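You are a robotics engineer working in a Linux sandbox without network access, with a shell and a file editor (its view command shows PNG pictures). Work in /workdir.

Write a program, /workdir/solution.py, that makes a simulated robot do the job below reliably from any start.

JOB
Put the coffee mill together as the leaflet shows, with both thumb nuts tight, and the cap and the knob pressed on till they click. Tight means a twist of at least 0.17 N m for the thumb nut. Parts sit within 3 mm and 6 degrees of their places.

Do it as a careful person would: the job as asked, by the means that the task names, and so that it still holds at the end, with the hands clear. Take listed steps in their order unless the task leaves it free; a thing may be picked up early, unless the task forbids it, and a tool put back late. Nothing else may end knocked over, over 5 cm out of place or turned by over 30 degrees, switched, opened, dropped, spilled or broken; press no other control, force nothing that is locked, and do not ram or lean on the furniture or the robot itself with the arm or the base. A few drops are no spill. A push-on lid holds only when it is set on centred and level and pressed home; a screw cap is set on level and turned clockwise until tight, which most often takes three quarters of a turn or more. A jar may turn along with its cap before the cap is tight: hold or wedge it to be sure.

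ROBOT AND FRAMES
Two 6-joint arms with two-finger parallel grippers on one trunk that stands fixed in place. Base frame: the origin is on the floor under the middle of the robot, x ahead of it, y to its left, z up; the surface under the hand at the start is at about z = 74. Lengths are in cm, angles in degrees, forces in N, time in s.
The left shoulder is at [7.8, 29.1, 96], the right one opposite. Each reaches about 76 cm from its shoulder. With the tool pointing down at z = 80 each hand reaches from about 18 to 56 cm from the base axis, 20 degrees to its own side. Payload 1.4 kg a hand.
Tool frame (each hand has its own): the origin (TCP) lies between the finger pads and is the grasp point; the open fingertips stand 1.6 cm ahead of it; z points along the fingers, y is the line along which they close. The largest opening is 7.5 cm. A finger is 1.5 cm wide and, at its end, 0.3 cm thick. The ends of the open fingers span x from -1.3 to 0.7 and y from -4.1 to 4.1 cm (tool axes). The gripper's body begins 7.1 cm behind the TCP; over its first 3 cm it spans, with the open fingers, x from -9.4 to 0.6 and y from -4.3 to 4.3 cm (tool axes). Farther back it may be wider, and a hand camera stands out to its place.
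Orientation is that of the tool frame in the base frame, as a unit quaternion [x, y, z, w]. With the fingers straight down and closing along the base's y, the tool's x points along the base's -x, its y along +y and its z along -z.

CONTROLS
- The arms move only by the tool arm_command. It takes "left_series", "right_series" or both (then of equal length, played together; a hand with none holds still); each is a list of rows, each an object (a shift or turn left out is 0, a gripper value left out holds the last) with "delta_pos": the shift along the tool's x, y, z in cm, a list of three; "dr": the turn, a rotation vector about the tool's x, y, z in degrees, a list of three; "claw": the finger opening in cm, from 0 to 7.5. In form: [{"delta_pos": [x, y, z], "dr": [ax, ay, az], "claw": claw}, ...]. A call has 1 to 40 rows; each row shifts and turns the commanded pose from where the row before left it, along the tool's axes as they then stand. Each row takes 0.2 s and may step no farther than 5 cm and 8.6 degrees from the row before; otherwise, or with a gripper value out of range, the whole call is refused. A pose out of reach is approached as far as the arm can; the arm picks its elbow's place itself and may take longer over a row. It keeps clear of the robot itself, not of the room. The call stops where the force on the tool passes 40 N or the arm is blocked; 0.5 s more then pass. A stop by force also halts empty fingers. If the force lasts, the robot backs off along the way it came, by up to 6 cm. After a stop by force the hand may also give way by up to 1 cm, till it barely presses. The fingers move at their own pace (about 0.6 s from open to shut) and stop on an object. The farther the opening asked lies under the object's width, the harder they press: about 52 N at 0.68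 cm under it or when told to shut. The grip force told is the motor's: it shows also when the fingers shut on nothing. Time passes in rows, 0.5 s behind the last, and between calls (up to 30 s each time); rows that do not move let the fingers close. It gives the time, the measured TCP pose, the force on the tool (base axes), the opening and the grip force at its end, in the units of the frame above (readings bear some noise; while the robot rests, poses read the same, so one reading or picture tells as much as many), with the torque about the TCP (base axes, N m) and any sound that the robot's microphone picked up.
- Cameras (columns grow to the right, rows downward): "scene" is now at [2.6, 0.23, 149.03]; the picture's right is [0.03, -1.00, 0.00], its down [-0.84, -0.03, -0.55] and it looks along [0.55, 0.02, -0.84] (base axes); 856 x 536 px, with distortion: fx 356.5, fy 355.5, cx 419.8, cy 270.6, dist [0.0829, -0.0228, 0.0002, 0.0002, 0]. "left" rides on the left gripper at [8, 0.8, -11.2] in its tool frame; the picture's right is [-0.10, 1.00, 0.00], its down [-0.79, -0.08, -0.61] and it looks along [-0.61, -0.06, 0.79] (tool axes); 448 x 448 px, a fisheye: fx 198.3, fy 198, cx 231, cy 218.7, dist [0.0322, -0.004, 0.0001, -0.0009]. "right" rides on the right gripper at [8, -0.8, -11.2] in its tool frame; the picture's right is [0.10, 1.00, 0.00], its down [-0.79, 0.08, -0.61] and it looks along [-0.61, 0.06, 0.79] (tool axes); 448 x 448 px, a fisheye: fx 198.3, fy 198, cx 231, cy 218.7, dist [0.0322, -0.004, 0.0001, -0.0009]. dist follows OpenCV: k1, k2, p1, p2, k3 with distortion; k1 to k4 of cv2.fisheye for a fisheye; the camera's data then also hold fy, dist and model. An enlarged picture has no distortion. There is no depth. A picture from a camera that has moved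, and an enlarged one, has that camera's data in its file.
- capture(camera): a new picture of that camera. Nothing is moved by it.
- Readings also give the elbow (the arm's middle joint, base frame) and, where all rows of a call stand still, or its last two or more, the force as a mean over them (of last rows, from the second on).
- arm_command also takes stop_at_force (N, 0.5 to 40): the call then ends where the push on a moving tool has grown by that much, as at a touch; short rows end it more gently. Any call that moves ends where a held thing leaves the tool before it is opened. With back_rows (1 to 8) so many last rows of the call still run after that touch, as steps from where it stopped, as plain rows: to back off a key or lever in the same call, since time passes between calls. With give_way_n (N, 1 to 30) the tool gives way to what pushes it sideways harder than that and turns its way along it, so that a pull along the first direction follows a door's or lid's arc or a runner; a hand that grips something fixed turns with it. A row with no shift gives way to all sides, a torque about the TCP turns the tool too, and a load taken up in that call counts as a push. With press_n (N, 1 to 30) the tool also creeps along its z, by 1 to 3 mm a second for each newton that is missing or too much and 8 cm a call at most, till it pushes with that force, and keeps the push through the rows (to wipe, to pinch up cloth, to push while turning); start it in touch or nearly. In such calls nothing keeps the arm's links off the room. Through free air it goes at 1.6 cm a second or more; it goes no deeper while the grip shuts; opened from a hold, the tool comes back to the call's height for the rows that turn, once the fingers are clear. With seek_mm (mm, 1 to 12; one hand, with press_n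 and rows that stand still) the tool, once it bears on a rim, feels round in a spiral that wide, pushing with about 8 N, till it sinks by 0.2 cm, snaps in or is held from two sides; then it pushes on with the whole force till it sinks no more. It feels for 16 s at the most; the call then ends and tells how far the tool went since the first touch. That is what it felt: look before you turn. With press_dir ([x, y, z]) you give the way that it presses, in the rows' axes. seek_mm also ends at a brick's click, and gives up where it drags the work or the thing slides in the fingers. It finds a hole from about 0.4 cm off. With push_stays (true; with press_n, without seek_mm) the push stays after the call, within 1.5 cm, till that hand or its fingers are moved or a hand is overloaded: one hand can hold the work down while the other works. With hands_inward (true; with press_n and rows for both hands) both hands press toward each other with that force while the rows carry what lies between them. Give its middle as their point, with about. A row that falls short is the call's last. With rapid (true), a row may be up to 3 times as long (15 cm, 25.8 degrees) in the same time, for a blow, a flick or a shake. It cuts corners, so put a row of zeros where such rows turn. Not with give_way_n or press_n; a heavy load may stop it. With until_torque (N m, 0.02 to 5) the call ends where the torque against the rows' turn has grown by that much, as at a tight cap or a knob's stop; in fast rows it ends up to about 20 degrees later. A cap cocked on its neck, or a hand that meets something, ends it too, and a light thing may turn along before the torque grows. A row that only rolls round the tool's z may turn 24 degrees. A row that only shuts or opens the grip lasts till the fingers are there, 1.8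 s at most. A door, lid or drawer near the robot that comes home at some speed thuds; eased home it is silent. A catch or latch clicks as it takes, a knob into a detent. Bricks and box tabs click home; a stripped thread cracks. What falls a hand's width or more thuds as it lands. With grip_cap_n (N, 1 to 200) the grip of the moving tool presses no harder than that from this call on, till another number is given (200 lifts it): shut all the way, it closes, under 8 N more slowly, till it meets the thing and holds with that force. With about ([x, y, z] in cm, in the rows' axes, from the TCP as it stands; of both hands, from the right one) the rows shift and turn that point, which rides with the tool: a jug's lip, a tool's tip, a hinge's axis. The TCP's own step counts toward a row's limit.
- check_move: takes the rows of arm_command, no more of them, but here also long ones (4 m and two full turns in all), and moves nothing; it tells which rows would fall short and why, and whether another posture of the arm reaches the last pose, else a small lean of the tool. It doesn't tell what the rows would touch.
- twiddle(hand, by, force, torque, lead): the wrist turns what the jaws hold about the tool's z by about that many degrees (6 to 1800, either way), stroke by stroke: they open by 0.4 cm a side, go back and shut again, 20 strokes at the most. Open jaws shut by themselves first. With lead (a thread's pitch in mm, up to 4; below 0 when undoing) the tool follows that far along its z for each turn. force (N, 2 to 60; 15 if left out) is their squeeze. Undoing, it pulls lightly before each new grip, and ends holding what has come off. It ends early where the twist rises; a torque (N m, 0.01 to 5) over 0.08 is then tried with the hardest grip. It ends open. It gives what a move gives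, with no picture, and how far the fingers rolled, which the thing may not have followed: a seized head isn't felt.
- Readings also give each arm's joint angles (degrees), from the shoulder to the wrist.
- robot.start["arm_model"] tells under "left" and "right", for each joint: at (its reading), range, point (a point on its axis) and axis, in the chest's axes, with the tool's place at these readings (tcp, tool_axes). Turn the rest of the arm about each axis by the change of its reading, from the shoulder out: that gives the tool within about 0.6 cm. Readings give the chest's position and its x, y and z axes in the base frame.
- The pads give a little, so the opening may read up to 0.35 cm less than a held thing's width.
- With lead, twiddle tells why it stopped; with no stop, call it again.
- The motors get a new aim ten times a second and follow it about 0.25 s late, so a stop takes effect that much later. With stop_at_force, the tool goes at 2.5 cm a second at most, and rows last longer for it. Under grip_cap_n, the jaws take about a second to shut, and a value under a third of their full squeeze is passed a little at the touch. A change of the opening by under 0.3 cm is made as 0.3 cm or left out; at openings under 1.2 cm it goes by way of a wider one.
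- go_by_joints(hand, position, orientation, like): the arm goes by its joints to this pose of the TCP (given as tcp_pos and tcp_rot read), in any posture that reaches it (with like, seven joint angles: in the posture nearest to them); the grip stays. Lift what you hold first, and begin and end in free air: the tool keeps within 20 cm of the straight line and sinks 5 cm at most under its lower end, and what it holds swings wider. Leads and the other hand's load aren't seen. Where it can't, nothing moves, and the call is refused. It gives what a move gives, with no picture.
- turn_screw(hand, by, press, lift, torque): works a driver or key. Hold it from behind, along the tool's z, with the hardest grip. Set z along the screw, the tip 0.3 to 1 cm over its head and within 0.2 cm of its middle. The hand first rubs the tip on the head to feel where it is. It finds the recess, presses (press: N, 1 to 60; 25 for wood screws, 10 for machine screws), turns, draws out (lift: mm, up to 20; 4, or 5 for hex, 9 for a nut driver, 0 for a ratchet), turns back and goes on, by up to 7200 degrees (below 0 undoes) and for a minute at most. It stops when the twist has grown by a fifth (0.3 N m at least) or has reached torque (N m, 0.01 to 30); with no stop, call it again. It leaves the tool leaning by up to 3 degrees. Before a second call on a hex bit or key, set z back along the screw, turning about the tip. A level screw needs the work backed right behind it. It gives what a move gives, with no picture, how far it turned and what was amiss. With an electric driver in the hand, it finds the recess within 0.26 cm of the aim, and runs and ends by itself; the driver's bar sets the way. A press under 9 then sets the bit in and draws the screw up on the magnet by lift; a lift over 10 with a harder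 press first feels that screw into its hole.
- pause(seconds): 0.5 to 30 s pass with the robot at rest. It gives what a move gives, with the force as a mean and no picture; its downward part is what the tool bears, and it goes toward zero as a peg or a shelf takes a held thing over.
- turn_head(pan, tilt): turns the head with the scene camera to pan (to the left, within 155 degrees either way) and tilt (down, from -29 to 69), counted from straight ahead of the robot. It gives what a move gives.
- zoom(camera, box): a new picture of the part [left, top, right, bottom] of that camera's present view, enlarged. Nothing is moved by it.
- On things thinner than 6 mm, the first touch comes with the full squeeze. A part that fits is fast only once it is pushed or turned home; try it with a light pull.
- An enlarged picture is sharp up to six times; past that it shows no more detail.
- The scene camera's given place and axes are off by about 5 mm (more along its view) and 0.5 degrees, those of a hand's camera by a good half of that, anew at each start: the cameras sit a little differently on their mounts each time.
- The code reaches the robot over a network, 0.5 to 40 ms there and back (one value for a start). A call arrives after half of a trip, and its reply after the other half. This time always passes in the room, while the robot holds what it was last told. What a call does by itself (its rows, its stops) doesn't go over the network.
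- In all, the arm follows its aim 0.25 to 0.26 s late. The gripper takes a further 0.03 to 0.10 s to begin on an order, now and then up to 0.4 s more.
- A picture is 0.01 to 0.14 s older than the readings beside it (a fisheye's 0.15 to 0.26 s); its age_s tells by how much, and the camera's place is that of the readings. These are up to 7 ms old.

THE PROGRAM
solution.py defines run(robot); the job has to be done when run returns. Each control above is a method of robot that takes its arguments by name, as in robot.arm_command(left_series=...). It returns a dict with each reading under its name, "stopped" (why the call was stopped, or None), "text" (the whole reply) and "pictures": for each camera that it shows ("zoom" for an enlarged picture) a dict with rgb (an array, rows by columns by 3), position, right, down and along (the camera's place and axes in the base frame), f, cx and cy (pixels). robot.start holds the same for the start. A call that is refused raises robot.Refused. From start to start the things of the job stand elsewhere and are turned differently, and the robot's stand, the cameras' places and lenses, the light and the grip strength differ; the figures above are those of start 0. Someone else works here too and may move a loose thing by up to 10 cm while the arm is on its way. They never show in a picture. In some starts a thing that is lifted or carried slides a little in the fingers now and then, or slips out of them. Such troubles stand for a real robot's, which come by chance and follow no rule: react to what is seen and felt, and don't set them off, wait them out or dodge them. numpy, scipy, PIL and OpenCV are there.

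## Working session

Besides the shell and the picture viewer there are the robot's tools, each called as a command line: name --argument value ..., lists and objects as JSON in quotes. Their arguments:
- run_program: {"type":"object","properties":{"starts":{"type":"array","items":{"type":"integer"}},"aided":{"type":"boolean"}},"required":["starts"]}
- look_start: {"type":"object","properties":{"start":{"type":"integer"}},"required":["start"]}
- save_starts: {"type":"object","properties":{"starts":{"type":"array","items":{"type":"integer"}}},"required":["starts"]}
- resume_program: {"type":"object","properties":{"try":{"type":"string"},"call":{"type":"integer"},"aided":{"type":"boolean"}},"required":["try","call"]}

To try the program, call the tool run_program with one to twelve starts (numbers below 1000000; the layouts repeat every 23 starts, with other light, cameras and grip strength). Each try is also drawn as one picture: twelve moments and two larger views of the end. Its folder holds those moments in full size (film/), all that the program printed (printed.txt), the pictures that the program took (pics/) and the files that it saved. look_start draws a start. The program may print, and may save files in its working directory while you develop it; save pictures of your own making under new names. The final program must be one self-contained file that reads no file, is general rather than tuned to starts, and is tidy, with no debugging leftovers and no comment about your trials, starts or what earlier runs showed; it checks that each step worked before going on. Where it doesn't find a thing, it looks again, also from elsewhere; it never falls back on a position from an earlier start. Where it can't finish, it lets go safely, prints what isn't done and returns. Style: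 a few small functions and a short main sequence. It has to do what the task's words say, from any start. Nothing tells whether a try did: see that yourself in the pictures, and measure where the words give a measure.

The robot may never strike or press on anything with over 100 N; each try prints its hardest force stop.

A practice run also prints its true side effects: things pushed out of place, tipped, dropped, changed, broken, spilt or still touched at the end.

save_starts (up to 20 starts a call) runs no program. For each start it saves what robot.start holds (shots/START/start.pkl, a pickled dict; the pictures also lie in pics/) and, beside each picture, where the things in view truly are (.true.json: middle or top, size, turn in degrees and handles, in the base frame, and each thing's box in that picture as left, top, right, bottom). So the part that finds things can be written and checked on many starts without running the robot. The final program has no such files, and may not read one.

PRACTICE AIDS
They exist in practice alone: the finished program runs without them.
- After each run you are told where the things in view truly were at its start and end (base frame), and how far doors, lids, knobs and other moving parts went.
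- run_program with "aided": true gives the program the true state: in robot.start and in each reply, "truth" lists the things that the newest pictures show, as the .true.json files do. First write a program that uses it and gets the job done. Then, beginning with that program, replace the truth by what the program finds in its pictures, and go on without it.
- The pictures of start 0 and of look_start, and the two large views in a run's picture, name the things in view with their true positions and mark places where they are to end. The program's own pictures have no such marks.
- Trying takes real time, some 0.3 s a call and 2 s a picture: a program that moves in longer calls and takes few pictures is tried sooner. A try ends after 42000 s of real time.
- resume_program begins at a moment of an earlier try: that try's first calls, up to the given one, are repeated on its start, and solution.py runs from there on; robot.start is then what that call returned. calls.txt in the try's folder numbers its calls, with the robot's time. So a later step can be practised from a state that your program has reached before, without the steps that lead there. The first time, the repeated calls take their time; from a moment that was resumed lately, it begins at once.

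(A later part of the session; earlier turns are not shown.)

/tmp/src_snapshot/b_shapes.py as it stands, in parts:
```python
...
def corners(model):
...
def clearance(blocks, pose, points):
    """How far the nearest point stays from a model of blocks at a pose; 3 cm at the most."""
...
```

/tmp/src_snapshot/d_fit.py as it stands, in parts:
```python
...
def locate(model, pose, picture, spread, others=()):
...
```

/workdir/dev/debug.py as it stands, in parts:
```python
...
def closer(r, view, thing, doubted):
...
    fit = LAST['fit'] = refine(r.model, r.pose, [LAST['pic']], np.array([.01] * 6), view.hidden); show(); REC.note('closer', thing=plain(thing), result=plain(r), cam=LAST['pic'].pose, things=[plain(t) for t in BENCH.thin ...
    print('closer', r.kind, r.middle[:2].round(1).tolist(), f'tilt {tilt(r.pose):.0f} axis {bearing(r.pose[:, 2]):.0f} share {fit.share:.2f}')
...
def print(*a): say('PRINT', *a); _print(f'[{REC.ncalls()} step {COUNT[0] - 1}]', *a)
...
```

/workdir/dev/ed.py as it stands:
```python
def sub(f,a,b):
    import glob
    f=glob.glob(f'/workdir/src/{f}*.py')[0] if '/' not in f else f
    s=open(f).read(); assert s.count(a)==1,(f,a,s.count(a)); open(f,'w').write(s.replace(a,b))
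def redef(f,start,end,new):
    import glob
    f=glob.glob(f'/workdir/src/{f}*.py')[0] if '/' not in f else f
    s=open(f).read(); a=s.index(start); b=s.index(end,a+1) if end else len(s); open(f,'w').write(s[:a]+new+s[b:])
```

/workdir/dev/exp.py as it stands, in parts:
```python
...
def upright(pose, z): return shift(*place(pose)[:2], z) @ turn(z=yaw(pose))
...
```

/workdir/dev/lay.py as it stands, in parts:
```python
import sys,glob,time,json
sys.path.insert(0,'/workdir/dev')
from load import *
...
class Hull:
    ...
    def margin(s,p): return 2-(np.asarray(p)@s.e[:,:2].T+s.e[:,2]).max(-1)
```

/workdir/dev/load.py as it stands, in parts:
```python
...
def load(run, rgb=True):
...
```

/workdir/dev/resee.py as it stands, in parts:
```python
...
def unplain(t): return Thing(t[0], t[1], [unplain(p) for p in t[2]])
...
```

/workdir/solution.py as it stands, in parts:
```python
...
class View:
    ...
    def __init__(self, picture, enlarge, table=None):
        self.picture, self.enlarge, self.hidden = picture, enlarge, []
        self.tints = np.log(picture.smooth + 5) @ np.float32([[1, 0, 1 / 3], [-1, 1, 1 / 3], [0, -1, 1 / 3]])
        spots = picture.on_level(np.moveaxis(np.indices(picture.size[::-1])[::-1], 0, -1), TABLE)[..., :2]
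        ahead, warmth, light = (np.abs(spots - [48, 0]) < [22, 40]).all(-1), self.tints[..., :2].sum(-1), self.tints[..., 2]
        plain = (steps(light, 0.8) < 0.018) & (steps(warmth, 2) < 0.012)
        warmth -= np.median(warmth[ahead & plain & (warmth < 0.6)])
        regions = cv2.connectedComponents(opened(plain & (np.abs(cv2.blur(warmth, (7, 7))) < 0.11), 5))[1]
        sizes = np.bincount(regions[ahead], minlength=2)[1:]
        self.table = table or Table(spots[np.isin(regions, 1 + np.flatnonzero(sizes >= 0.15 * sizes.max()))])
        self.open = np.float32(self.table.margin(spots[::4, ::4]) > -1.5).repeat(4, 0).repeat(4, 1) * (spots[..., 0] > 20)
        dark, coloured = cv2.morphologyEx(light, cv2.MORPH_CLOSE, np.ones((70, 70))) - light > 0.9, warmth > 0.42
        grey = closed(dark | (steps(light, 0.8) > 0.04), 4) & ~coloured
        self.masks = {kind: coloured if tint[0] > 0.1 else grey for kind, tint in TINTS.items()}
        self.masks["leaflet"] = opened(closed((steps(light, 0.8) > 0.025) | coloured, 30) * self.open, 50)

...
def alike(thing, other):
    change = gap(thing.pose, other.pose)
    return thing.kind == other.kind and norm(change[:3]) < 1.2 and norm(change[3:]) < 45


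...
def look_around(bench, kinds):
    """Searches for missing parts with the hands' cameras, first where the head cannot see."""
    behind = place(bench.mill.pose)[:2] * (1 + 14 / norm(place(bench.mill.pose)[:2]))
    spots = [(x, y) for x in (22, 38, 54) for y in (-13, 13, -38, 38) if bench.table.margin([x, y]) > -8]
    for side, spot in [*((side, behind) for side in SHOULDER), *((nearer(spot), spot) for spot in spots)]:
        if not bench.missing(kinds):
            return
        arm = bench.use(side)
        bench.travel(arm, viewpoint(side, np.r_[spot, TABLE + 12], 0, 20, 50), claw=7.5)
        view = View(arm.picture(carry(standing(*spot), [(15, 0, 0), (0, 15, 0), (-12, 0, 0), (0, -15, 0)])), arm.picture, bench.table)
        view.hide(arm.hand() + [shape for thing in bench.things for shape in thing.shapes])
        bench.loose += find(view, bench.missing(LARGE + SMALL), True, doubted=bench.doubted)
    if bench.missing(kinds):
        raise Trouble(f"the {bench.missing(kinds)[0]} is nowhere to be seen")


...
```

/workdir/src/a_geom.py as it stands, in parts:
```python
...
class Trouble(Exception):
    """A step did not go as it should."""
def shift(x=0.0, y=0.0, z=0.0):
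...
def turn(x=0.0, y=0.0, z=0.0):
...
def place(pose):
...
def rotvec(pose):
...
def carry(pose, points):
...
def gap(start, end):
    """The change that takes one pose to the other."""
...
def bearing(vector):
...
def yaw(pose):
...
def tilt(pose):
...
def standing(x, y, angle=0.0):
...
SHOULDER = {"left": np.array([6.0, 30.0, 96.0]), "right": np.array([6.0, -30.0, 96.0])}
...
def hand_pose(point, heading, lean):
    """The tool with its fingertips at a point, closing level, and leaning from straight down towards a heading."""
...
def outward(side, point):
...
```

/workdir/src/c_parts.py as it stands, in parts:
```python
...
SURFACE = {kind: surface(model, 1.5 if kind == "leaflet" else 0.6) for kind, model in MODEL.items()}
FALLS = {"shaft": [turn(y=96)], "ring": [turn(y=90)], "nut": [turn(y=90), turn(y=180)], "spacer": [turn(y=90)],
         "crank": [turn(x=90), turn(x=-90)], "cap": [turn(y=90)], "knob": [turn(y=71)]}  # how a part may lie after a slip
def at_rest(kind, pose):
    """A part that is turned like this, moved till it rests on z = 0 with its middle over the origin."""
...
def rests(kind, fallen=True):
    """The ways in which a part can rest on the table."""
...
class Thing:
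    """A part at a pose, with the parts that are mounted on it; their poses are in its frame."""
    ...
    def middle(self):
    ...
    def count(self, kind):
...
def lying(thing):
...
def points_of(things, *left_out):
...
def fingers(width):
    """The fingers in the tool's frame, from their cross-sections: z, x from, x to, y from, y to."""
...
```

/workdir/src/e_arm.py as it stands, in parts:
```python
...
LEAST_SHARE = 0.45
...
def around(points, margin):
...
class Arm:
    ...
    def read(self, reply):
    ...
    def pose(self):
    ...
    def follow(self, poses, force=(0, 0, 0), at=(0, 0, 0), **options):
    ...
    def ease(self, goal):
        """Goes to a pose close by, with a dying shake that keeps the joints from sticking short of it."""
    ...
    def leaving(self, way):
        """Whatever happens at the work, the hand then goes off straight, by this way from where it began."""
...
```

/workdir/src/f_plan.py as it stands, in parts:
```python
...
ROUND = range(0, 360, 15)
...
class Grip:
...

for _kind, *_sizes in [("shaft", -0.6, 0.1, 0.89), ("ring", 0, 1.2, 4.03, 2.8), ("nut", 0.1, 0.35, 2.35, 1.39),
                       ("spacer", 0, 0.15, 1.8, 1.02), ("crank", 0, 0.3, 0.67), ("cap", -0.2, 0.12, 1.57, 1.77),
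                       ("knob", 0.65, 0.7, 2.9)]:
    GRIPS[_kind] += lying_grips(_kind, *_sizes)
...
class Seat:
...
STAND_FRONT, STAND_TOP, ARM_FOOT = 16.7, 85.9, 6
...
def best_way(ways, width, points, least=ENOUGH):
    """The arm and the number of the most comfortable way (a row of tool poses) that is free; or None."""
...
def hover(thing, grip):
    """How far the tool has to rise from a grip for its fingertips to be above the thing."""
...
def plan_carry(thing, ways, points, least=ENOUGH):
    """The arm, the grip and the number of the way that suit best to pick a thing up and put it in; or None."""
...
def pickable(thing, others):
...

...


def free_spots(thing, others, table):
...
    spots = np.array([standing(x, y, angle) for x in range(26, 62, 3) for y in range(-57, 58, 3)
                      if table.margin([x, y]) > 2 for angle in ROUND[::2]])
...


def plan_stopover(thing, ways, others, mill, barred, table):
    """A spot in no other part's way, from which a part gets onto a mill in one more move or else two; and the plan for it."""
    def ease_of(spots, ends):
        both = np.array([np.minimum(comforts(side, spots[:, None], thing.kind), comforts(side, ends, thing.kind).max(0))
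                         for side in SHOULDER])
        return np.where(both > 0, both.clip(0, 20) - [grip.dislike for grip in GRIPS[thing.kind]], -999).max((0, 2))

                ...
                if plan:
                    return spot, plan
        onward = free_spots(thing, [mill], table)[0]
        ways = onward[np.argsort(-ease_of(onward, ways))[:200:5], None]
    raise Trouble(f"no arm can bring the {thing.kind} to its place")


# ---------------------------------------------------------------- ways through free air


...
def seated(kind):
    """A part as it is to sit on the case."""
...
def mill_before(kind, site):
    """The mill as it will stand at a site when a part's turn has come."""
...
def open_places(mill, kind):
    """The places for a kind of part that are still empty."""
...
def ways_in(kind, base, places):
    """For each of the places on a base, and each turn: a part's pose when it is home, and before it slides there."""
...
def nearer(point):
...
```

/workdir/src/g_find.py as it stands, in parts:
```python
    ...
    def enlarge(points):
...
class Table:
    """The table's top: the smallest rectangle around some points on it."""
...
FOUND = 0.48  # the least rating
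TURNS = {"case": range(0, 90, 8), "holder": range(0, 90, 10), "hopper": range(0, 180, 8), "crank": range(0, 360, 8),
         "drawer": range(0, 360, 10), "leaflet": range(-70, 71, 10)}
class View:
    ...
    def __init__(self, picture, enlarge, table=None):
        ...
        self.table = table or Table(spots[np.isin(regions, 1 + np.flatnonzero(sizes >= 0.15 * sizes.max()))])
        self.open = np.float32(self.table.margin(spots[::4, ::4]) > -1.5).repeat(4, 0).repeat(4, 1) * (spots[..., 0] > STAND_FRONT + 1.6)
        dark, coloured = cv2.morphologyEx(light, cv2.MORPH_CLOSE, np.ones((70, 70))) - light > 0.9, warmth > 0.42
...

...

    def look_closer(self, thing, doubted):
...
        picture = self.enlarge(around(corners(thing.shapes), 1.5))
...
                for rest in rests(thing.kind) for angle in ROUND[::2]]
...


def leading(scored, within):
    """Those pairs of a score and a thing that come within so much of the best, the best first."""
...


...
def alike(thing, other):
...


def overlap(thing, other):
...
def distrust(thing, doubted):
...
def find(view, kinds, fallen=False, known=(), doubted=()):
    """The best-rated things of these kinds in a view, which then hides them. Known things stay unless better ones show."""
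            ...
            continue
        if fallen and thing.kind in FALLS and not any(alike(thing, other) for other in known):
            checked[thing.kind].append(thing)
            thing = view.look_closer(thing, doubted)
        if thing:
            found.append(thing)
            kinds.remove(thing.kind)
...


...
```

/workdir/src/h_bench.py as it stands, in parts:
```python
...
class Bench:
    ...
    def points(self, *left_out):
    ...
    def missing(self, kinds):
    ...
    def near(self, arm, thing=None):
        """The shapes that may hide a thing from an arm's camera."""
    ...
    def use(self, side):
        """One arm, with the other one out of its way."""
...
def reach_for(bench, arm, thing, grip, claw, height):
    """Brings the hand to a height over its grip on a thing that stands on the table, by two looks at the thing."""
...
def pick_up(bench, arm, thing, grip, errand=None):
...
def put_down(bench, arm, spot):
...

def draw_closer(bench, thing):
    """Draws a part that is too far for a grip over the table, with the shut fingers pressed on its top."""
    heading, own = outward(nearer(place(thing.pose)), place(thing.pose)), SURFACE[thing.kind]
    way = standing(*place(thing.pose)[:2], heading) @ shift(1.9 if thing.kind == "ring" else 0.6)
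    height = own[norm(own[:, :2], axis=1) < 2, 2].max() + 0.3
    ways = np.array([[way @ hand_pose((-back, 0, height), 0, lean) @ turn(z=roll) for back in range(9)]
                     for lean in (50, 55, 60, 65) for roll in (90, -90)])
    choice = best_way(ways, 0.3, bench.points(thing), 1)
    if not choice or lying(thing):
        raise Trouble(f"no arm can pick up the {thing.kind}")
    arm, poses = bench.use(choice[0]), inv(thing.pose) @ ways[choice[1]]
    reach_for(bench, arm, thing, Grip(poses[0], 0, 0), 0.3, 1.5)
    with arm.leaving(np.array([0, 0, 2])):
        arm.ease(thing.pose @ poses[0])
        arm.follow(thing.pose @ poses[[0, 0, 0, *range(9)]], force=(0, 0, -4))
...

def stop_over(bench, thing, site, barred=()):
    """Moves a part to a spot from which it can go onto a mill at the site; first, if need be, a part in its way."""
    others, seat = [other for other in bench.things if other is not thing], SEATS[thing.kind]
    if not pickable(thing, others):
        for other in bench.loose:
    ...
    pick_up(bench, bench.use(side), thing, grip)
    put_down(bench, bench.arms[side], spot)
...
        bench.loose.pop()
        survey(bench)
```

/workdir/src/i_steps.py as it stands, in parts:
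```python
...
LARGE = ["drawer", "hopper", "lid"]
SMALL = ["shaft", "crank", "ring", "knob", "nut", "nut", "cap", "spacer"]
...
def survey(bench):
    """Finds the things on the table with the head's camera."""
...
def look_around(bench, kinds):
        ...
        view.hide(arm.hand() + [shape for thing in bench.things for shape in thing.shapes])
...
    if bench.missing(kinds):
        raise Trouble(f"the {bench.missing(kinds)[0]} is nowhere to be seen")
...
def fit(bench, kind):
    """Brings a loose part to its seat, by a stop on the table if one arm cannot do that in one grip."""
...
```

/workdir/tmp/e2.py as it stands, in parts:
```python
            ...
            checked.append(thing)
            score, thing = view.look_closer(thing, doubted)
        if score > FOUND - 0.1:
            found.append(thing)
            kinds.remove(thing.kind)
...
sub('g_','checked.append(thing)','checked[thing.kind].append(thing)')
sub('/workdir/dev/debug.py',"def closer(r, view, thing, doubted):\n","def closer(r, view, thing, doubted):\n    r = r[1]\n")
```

View /workdir/tmp/m.png

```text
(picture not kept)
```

```bash
cd /workdir && cat > tmp/e3.py <<'E'
import sys; sys.path.insert(0,'/workdir/dev')
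from ed import *
redef('f_','def free_spots(','def plan_stopover','''def ways_to_lay(thing):
    """How a part may be set down: as it rests now, or tipped so far that it drops onto its next face towards upright."""
    rest = min(rests(thing.kind), key=lambda rest: norm(rest[2, :3] - thing.pose[2, :3]))
    if not lying(thing) or thing.kind == "shaft":
        return [rest]
    return [rest, at_rest(thing.kind, turn(*rotvec(rest) * (1 - 72 / tilt(rest))))]


def free_spots(thing, others, table):
    """Poses in which a thing could be set down on the table among the others, and the room (cm) around each."""
    lays = np.array(ways_to_lay(thing))
    spots = np.array([standing(x, y, angle) for x in range(26, 62, 3) for y in range(-57, 58, 3)
                      if table.margin([x, y]) > 2 for angle in ROUND[::2]])
    covered = np.unique(np.vstack([carry(lay, SURFACE[thing.kind])[:, :2] for lay in lays]).round(), axis=0)
    covered = (spots[:, :2, :2] @ covered.T + spots[:, :2, 3:]).swapaxes(1, 2)
    gaps = KDTree(points_of(others)[:, :2]).query(covered, distance_upper_bound=6)[0]
    gaps = np.minimum(gaps, table.margin(covered) - 4 * lying(thing)).min(1).clip(0, 6)
    return (spots[gaps > 2, None] @ lays).reshape(-1, 4, 4), gaps[gaps > 2].repeat(len(lays))


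''')
sub('h_','''    put_down(bench, bench.arms[side], spot)
''','''    put_down(bench, bench.arms[side], spot)
    if lying(thing):  # it may have rolled or tipped on
        bench.loose.pop()
        survey(bench)
''')
sub('g_','(spots[..., 0] > 20)','(spots[..., 0] > STAND_FRONT + 1.6)')
redef('g_','    def look_closer(','def leading','''    def look_closer(self, thing, doubted):
        """A part in that one of its ways to rest which explains the most edges in an enlarged picture; or None."""
        picture = self.enlarge(around(corners(thing.shapes), 1.5))
        fits = [locate(thing.model, standing(*thing.middle[:2], angle) @ rest, picture, [0.5, 0.5, 0.02, 0.1, 0.1, 10], self.hidden)
                for rest in rests(thing.kind) for angle in ROUND[::2]]
        best = max(fits, key=lambda fit: fit.count * (fit.share - LEAST_SHARE - distrust(Thing(thing.kind, fit.pose), doubted) / 3))
        return Thing(thing.kind, best.pose) if best.share > LEAST_SHARE + 0.05 else None


''')
sub('g_','''            score, thing = view.look_closer(thing, doubted)
        if score > FOUND - 0.1:
''','''            thing = view.look_closer(thing, doubted)
        if thing:
''')
sub('i_','''        bench.loose += find(view, bench.missing(LARGE + SMALL), True, doubted=bench.doubted)
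''','''        found = find(view, bench.missing(LARGE + SMALL), True, doubted=bench.doubted)
        bench.loose += [thing for thing in found if not any(overlap(thing, other) for other in bench.loose)]
''')
sub('g_','''    change = gap(thing.pose, other.pose)
    return thing.kind == other.kind and norm(change[:3]) < 1.2 and norm(change[3:]) < 45''','''    change = inv(thing.pose) @ other.pose
    turned_by = norm(rotvec(change)) if thing.kind in TURNS else tilt(change)
    return thing.kind == other.kind and norm(place(change)) < 1.2 and turned_by < 45''')
sub('/workdir/dev/debug.py',"    r = r[1]\n","    if not r: return print('closer: no', thing.kind, thing.middle[:2].round().tolist())\n")
E
python tmp/e3.py; cat > tmp/lay2.py <<'E'

import os
N = int((re.findall(r'start(\d+)', os.getcwd()) or [0])[0])
if N >= 200:
    SKIP = [6, 8, 14, 15, 16, 17]; RNG = np.random.default_rng(N); TODO = ['nut', 'nut', 'spacer', 'crank', 'cap']
    def lay(bench, thing, rest):
        global ways_to_lay
        others = [o for o in bench.things if o is not thing]; w = ways_to_lay; ways_to_lay = lambda t: [rest]
        spots = free_spots(thing, others, bench.table)[0]; ways_to_lay = w
        seg = np.linspace(place(thing.pose), place(bench.mill.pose), 9)[:, :2]
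        spots = np.array([s for s in spots if norm(seg - place(s)[:2], axis=1).min() < 12 and bench.table.margin(place(s)[:2]) > 8])
        for s in RNG.permutation(spots)[:900]:
            plan = plan_carry(thing, [[s]], points_of(others), 2)
            if plan:
                pick_up(bench, bench.use(plan[0]), thing, plan[1]); put_down(bench, bench.arms[plan[0]], s); t = bench.loose.pop()
                print(f"LAID {t.kind} {t.middle[:2].round().tolist()}"); survey(bench); return True
        print('cannot lay', thing.kind)
    def fit2(bench, kind):
        if kind in TODO and not (kind == 'nut' and TODO.count('nut') + bench.mill.count('nut') < 2):
            TODO.remove(kind); thing = [t for t in bench.loose if t.kind == kind][0]
            if lay(bench, thing, at_rest(kind, turn(*rotvec(FALLS[kind][N % 2 if kind == 'crank' else 0]) * 0.82))):
                for t in [t for t in bench.loose if t.kind == 'nut' and 'nut' not in TODO and 45 < tilt(t.pose) < 135]: lay(bench, t, at_rest(kind, turn(y=160)))
        fit(bench, kind)
    STEPS = [(n, fit2 if f is fit else f, *a) for n, f, *a in STEPS]
E
cat > tmp/t11.py <<'E'
import sys; sys.path.insert(0,'/workdir/dev')
from lay import *
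rg=np.random.default_rng(0); none=np.array([[100,100,74.]])
for kind in 'nut','spacer','cap','crank','knob','ring':
  for name,a,b in [('lay',np.eye(4),turn(*rotvec(FALLS[kind][0])*.82))]+[('tip',f,None) for f in FALLS[kind]]:
    ok=0; t0=time.time()
    for k in range(10):
        t=Thing(kind,standing(rg.uniform(30,58),rg.uniform(-35,35),rg.uniform(0,360))@at_rest(kind,a))
        lay_=at_rest(kind,b) if b is not None else ways_to_lay(t)[1]
        ok+=any(plan_carry(t,[[standing(x,y,an)@lay_] for x in (30,38,46) for y in (-30,30) for an in range(0,360,30)],none,2) for _ in [0])
    print(kind,name,round(tilt(a)),ok,'/10',round(time.time()-t0,1))
E
python tmp/t11.py
```

```text
nut lay 0 6 /10 0.6
nut tip 90 3 /10 0.6
nut tip 180 8 /10 0.6
spacer lay 0 7 /10 0.6
spacer tip 90 4 /10 0.6
cap lay 0 5 /10 0.6
cap tip 90 3 /10 0.6
crank lay 0 5 /10 0.6
crank tip 90 4 /10 0.7
crank tip 90 2 /10 0.6
knob lay 0 9 /10 0.6
knob tip 71 7 /10 0.6
ring lay 0 7 /10 0.6
ring tip 90 4 /10 0.6
```

```bash
cd /workdir && cat > tmp/t12.py <<'E'
"""planning statistics for fallen parts, from the logged states of full runs"""
import sys; sys.path.insert(0,'/workdir/dev')
from resee import *
import lay
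rg=np.random.default_rng(int(sys.argv[1])); res=Counter()
class B(Bench):
    def __init__(s,st):
        s.mill,s.loose,s.fixed=unplain(st['mill']),[*map(unplain,st['loose'])],[*map(unplain,st['fixed'])]; s.table=Table.__new__(Table); vars(s.table).update(st['table']); s.doubted=[]
        s.arms={k:type('A',(),dict(load=None,side=k))() for k in SHOULDER}
    def use(s,side): return s.arms[side]
L=[]
def pu(b,a,t,g,*x): b.loose.remove(t); a.kind=t.kind
def pd(b,a,sp):
    t=Thing(a.kind,sp); R=rests(t.kind)+[at_rest('nut',turn(y=-90))]*(t.kind=='nut'); r=min(R,key=lambda r:norm(r[2,:3]-sp[2,:3]))
    an=yaw(sp@inv(r))
    if r is R[-1] and t.kind=='nut': r=R[1]; an+=180
    b.last=Thing(t.kind,standing(*t.middle[:2],an)@r); b.loose.append(b.last); L.append(f'{t.kind}>{tilt(r):.0f}')
def sv(b): b.loose.append(b.last)
def dc(b,t): raise Trouble('unpickable'+(' alone' if not pickable(t,b.fixed[:1]) else ''))
lay.pick_up,lay.put_down,lay.survey,lay.put_on,lay.draw_closer=pu,pd,sv,lambda *a:None,dc
if len(sys.argv)>3: exec(open(sys.argv[3]).read())
runs=[r for r in sorted(glob.glob('/workdir/runs/03[79]*/states.pkl')) if 17 in pickle.load(open(r,'rb')) and 'start2' not in r]
t0=time.time()
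while time.time()-t0<float(sys.argv[2]):
    r=runs[rg.integers(len(runs))]; S=pickle.load(open(r,'rb')); k=rg.choice([2,2,3,7,7,10,11,12,14]); kind=STEPS[k][2]; b=B(S[k]); t=[t for t in b.loose if t.kind==kind][0]; oth=KDTree(b.points(t)[:,:2])
    while 1:
        P=standing(*(place(t.pose)[:2]+rg.uniform()*gap(t.pose,b.mill.pose)[:2]+rg.normal(0,4,2)),rg.uniform(0,360))@at_rest(kind,FALLS[kind][rg.integers(len(FALLS[kind]))]); pts=carry(P,SURFACE[kind])[:,:2]
        if b.table.margin(pts).min()>0 and oth.query(pts)[0].min()>.5: t.pose=P; break
    L.clear(); t1=time.time()
    try: fit(b,kind); res[kind,'ok']+=1; res['moves',len(L)]+=1
    except Trouble as e:
        res[kind,'fail']+=1; near=min((o for o in b.things if o is not t),key=lambda o:KDTree(o.points[:,:2]).query(pts)[0].min())
        print(r.split('/')[-2][-2:],kind,t.middle[:2].round(),'tilt',round(tilt(P)),'axis',round(bearing(P[:,2])),'gap',oth.query(pts)[0].min().round(1),near.kind,L,str(e)[:22],f'{time.time()-t1:.0f}s',flush=True)
print(sorted(res.items(),key=str))
E
(python tmp/t12.py 1 400 > /tmp/a.txt 2>&1 &); python tmp/t12.py 2 400; sleep 30; cat /tmp/a.txt
```

```text
Traceback (most recent call last):
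  File "/workdir/tmp/t12.py", line 22, in <module>
    runs=[r for r in sorted(glob.glob('/workdir/runs/03[79]*/states.pkl')) if 17 in pickle.load(open(r,'rb')) and 'start2' not in r]
                                                                                    ~~~~~~~~~~~^^^^^^^^^^^^^^
EOFError: Ran out of inputTraceback (most recent call last):
  File "/workdir/tmp/t12.py", line 22, in <module>
    runs=[r for r in sorted(glob.glob('/workdir/runs/03[79]*/states.pkl')) if 17 in pickle.load(open(r,'rb')) and 'start2' not in r]
                                                                                    ~~~~~~~~~~~^^^^^^^^^^^^^^
EOFError: Ran out of input
```

```bash
cd /workdir && sed -i "s/ if 17 in pickle/ if __import__('os').path.getsize(r) and 17 in pickle/" tmp/t12.py; (python tmp/t12.py 1 400 > /tmp/a.txt 2>&1 &); python tmp/t12.py 2 400; sleep 30; cat /tmp/a.txt
```

```text
74 shaft [ 34. -27.] tilt 96 axis 176 gap 2.4 case [] unpickable 1s
81 shaft [55.  4.] tilt 96 axis -34 gap 2.1 holder [] unpickable 1s
98 shaft [ 50. -25.] tilt 96 axis 27 gap 0.8 holder [] unpickable 1s
98 knob [ 61. -24.] tilt 71 axis 102 gap 4.6 holder [] unpickable alone 0s
98 shaft [ 47. -21.] tilt 96 axis -59 gap 0.7 case [] unpickable 2s
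76 nut [30.  0.] tilt 180 axis 73 gap 0.6 case [] unpickable 2s
76 shaft [42.  0.] tilt 96 axis 34 gap 2.4 case [] unpickable 3s
98 shaft [ 52. -14.] tilt 96 axis -157 gap 0.8 holder [] unpickable 1s
81 spacer [34.  6.] tilt 90 axis 83 gap 0.9 case [] no arm can bring the s 155s
[(('cap', 'ok'), 7), (('crank', 'ok'), 3), (('knob', 'fail'), 1), (('knob', 'ok'), 3), (('moves', 0), 14), (('moves', 1), 16), (('moves', 2), 1), (('nut', 'fail'), 1), (('nut', 'ok'), 6), (('ring', 'ok'), 4), (('shaft', 'fail'), 6), (('shaft', 'ok'), 3), (('spacer', 'fail'), 1), (('spacer', 'ok'), 5)]
76 spacer [34. -2.] tilt 90 axis 75 gap 1.2 case [] no arm can bring the s 78s
81 cap [48.  9.] tilt 90 axis 168 gap 0.6 case [] unpickable 1s
98 shaft [ 52. -14.] tilt 96 axis -153 gap 0.5 holder [] unpickable 1s
```

```bash
cd /workdir; cat /tmp/a.txt | tail -3
cat > tmp/e4.py <<'E'
import sys; sys.path.insert(0,'/workdir/dev')
from ed import *
sub('f_','''[("shaft", -0.6, 0.1, 0.89), ("ring", 0, 1.2, 4.03, 2.8), ("nut", 0.1, 0.35, 2.35, 1.39),
                       ("spacer", 0, 0.15, 1.8, 1.02), ("crank", 0, 0.3, 0.67), ("cap", -0.2, 0.12, 1.57, 1.77),
                       ("knob", 0.65, 0.7, 2.9)]:''','''[("shaft", -4.9, 0.6, 1.6), ("shaft", -0.6, 0.1, 0.89), ("shaft", 3.6, 0.1, 0.89),
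                       ("ring", 0, 1.2, 4.03, 2.8), ("nut", 0.1, 0.35, 2.35, 1.39), ("spacer", 0, 0.15, 1.8, 1.02),
                       ("crank", 0, 0.3, 0.67), ("cap", -0.2, 0.12, 1.57, 1.77), ("knob", 0.65, 0.7, 2.9)]:''')
sub('f_','''# ---------------------------------------------------------------- ways through free air
''','''def plan_draw(thing, others, table):
    """The arm and the tool poses that draw a part to where a grip gets at it: from behind if it has fallen, else by its top."""
    for aside in sorted(range(-180, 180, 20), key=abs):
        lane = standing(*thing.middle[:2], outward(nearer(thing.middle), thing.middle) + aside)
        own, stops = carry(inv(lane), thing.points), np.array([lane @ shift(-back) for back in range(9)])
        if lying(thing):
            tip = own[np.abs(own[:, 1]) < 1, 0].max() + 0.8, 0, 0.4
            tools = [hand_pose(tip, heading, lean) @ turn(z=roll) for heading in ROUND[::3] for lean in (10, 25, 40) for roll in (0, 90, -90)]
        else:
            tip = 1.9 if thing.kind == "ring" else 0.6, 0, own[norm(own[:, :2], axis=1) < 2, 2].max() + 0.3
            tools = [hand_pose(tip, 0, lean) @ turn(z=roll) for lean in (50, 55, 60, 65) for roll in (90, -90)]
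        track = [Thing(thing.kind, stop @ inv(lane) @ thing.pose) for stop in stops[1:]]
        swept_over = points_of(track)[:, :2]
        if table.margin(swept_over).min() > 1 + 3 * lying(thing) and KDTree(points_of(others)[:, :2]).query(swept_over)[0].min() > 0.45:
            ways = np.array([stops @ tool for tool in tools if not lying(thing) or clearance(fingers(0.3), tool, own) > 0])
            choice = len(ways) and pickable(track[-2], others) and best_way(ways, 0.3, points_of(others), 1)
            if choice:
                return choice[0], ways[choice[1]]
    raise Trouble(f"no arm can pick up the {thing.kind}")


# ---------------------------------------------------------------- ways through free air
''')
redef('h_','def draw_closer','def stop_over','''def draw_closer(bench, thing):
    """Draws a part that no grip gets at over the table with the shut fingers."""
    side, way = plan_draw(thing, [other for other in bench.things if other is not thing], bench.table)
    arm, poses = bench.use(side), inv(thing.pose) @ way
    bench.doubted.append(Thing(thing.kind, thing.pose))
    reach_for(bench, arm, thing, Grip(poses[0], 0, 0), 0.3, hover(thing, Grip(poses[0], 0, 0)) + 1.3)
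    with arm.leaving(np.array([0, 0, 2])):
        arm.ease(thing.pose @ poses[0])
        arm.follow(thing.pose @ poses[[0, 0, 0, *range(9)]], force=(0, 0, 0 if lying(thing) else -4))
        arm.follow([shift(z=1) @ arm.pose])
    survey(bench)


''')
sub('/workdir/tmp/t12.py',"def dc(b,t): raise Trouble('unpickable'+(' alone' if not pickable(t,b.fixed[:1]) else ''))","def dc(b,t):\n    s,w=plan_draw(t,[o for o in b.things if o is not t],b.table); t.pose=shift(*.85*gap(w[0],w[-1])[:3])@t.pose; L.append('draw'); res['draw']+=1")
E
python tmp/e4.py; grep -n "def clearance" -A16 src/b_shapes.py; pkill -f t12.py; (python tmp/t12.py 1 300 > /tmp/a.txt 2>&1 &); timeout 500 python tmp/t12.py 2 300; cat /tmp/a.txt
```

```text
98 shaft [ 52. -14.] tilt 96 axis -153 gap 0.5 holder [] unpickable 1s
76 nut [31. -6.] tilt 90 axis 25 gap 4.3 case [] no arm can bring the n 89s
[(('cap', 'fail'), 1), (('cap', 'ok'), 2), (('crank', 'ok'), 4), (('knob', 'ok'), 1), (('moves', 0), 6), (('moves', 1), 8), (('moves', 2), 4), (('nut', 'fail'), 1), (('nut', 'ok'), 7), (('shaft', 'fail'), 1), (('shaft', 'ok'), 1), (('spacer', 'fail'), 1), (('spacer', 'ok'), 3)]
129:def clearance(blocks, pose, points):
130-    """How far the nearest point stays from a model of blocks at a pose; 3 cm at the most."""
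131-    points, least = carry(inv(pose), points), 3.0
132-    for block, local in blocks:
133-        own = carry(inv(local), points)
134-        own = own[((own > block.corners.min(0) - least) & (own < block.corners.max(0) + least)).all(1)]
135-        least = (own @ block.planes[:, :3].T + block.planes[:, 3]).max(1).min(initial=least)
136-    return least
137-
138-
76 nut [30.  0.] tilt 180 axis 73 gap 0.6 case [] no arm can pick up the 2s
[('draw', 3), (('cap', 'ok'), 7), (('crank', 'ok'), 3), (('knob', 'ok'), 3), (('moves', 0), 13), (('moves', 1), 20), (('moves', 2), 3), (('nut', 'fail'), 1), (('nut', 'ok'), 6), (('ring', 'ok'), 4), (('shaft', 'ok'), 8), (('spacer', 'ok'), 5)]
76 spacer [34. -2.] tilt 90 axis 75 gap 1.2 case [] no arm can bring the s 70s
```

```bash
cd /workdir && pkill -f t12.py; cat > tmp/e5.py <<'E'
import sys; sys.path.insert(0,'/workdir/dev')
from ed import *
sub('f_','''        ways = onward[np.argsort(-ease_of(onward, ways))[:200:5], None]
    raise Trouble(f"no arm can bring the {thing.kind} to its place")
''','''        ways = onward[np.argsort(-ease_of(onward, ways))[:200:5], None]
''')
sub('f_','''                    return spot, plan
''','''                    return *plan[:2], spot
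''')
sub('f_','''"""A spot in no other part's way, from which a part gets onto a mill in one more move or else two; and the plan for it."""''','''"""The arm, the grip and a spot in no other part's way, from which a part gets onto a mill in one move or two; or None."""''')
redef('h_','    if not pickable(thing, others):',None,'''    ways, plan = ways_in(thing.kind, site @ seated(seat.base).pose, open_places(bench.mill, thing.kind)), None
    if pickable(thing, others):
        plan = plan_stopover(thing, ways, others, mill_before(thing.kind, site), barred, bench.table)
    else:
        for other in bench.loose:
            if pickable(other, bench.things) and pickable(thing, [rest for rest in others if rest is not other]):
                return stop_over(bench, other, site, barred)
    if not plan:
        return draw_closer(bench, thing)
    side, grip, spot = plan
    pick_up(bench, bench.use(side), thing, grip)
    put_down(bench, bench.arms[side], spot)
    if lying(thing):  # it may have rolled or tipped on
        bench.loose.pop()
        survey(bench)


''')
sub('/workdir/tmp/lay2.py',"TODO = ['nut', 'nut', 'spacer', 'crank', 'cap']","TODO = ['nut', 'nut', 'spacer', 'crank', 'cap'] + ['shaft'] * (N % 3 == 0)")
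sub('/workdir/tmp/lay2.py',"* 0.82))):\n","* (1 if kind == 'shaft' else 0.82)))):\n                if kind in ('shaft', ['spacer', 'cap', 'crank', ''][N % 4]): print('RAKE', kind); draw_closer(bench, [t for t in bench.loose if t.kind == kind][0])\n")
E
python tmp/e5.py; sed -n '/^def clear_site/,/^def at_site/p' src/i_steps.py
```

```text
def clear_site(bench, site):
    """Takes away the parts that the case would push along, or that the mill would put out of reach."""
    case, moves = bench.mill, not at_site(bench.mill, site)
    track = [Thing("case", pose) for pose in slide_way(case.pose, site)[::4]]
    for thing in [thing for thing in bench.loose if thing.kind != "shaft"]:
        in_way = moves and swept(case, place(site)[:2], thing) < 1.5
        if (in_way or not pickable(thing, [mill_before(thing.kind, site)])) and pickable(thing, bench.things):
            stop_over(bench, thing, site, track)


def at_site(case, site, within=1.2):
```

```bash
cd /workdir && cat > tmp/e6.py <<'E'
import sys; sys.path.insert(0,'/workdir/dev')
from ed import *
sub('g_','''        if fallen and thing.kind in FALLS and not any(alike(thing, other) for other in known):
''','''        same = next((other for other in known if alike(thing, other)), None)
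        if same:
            thing, same.pose = same, same.pose if lying(same) else thing.pose
        elif fallen and thing.kind in FALLS:
''')
sub('i_','''        if (in_way or not pickable(thing, [mill_before(thing.kind, site)])) and pickable(thing, bench.things):
            stop_over(bench, thing, site, track)''','''        if in_way or not pickable(thing, [mill_before(thing.kind, site)]):
            if thing in bench.loose and pickable(thing, bench.things):
                stop_over(bench, thing, site, track)''')
E
python tmp/e6.py; python tmp/t8.py | cut -c1-80; cd dev; (timeout 560 python fake.py '[9]' '[0]' > /tmp/f1.txt 2>&1 &) ; timeout 560 python fake.py '[3]' '[0]'; sleep 45; cat /tmp/f1.txt; cd ..; python dev/mk.py extra=tmp/lay2.py
```

```text
spacer [52.2 31.2 74.9] 90.00009307683123 127.19324575336074 -12.610386032463316
[(np.float64(0.57), [36.0, -19.0])]
[(np.float64(0.61), [52.0, 31.0]), (np.float64(0.6), [52.0, 31.0]), (np.float64(
[('case', [36.0, 0.0]), ('drawer', [63.0, 24.0]), ('knob', [29.0, -24.0]), ('cap
crank [29.6 -9.8 75.1] 90.00409569544564 82.4290192264257 -7.570980481798135 10.
3 0 [50.  4.] -140 Rnut> Lslide Rshaft Lring Lhopper* Lnut Rnut DRAW Llid Lspacer Rcrank* Lcap Rknob Ldrawer | sim 1255 calls 455 pics 116 cpu 162 MB 160 []
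```

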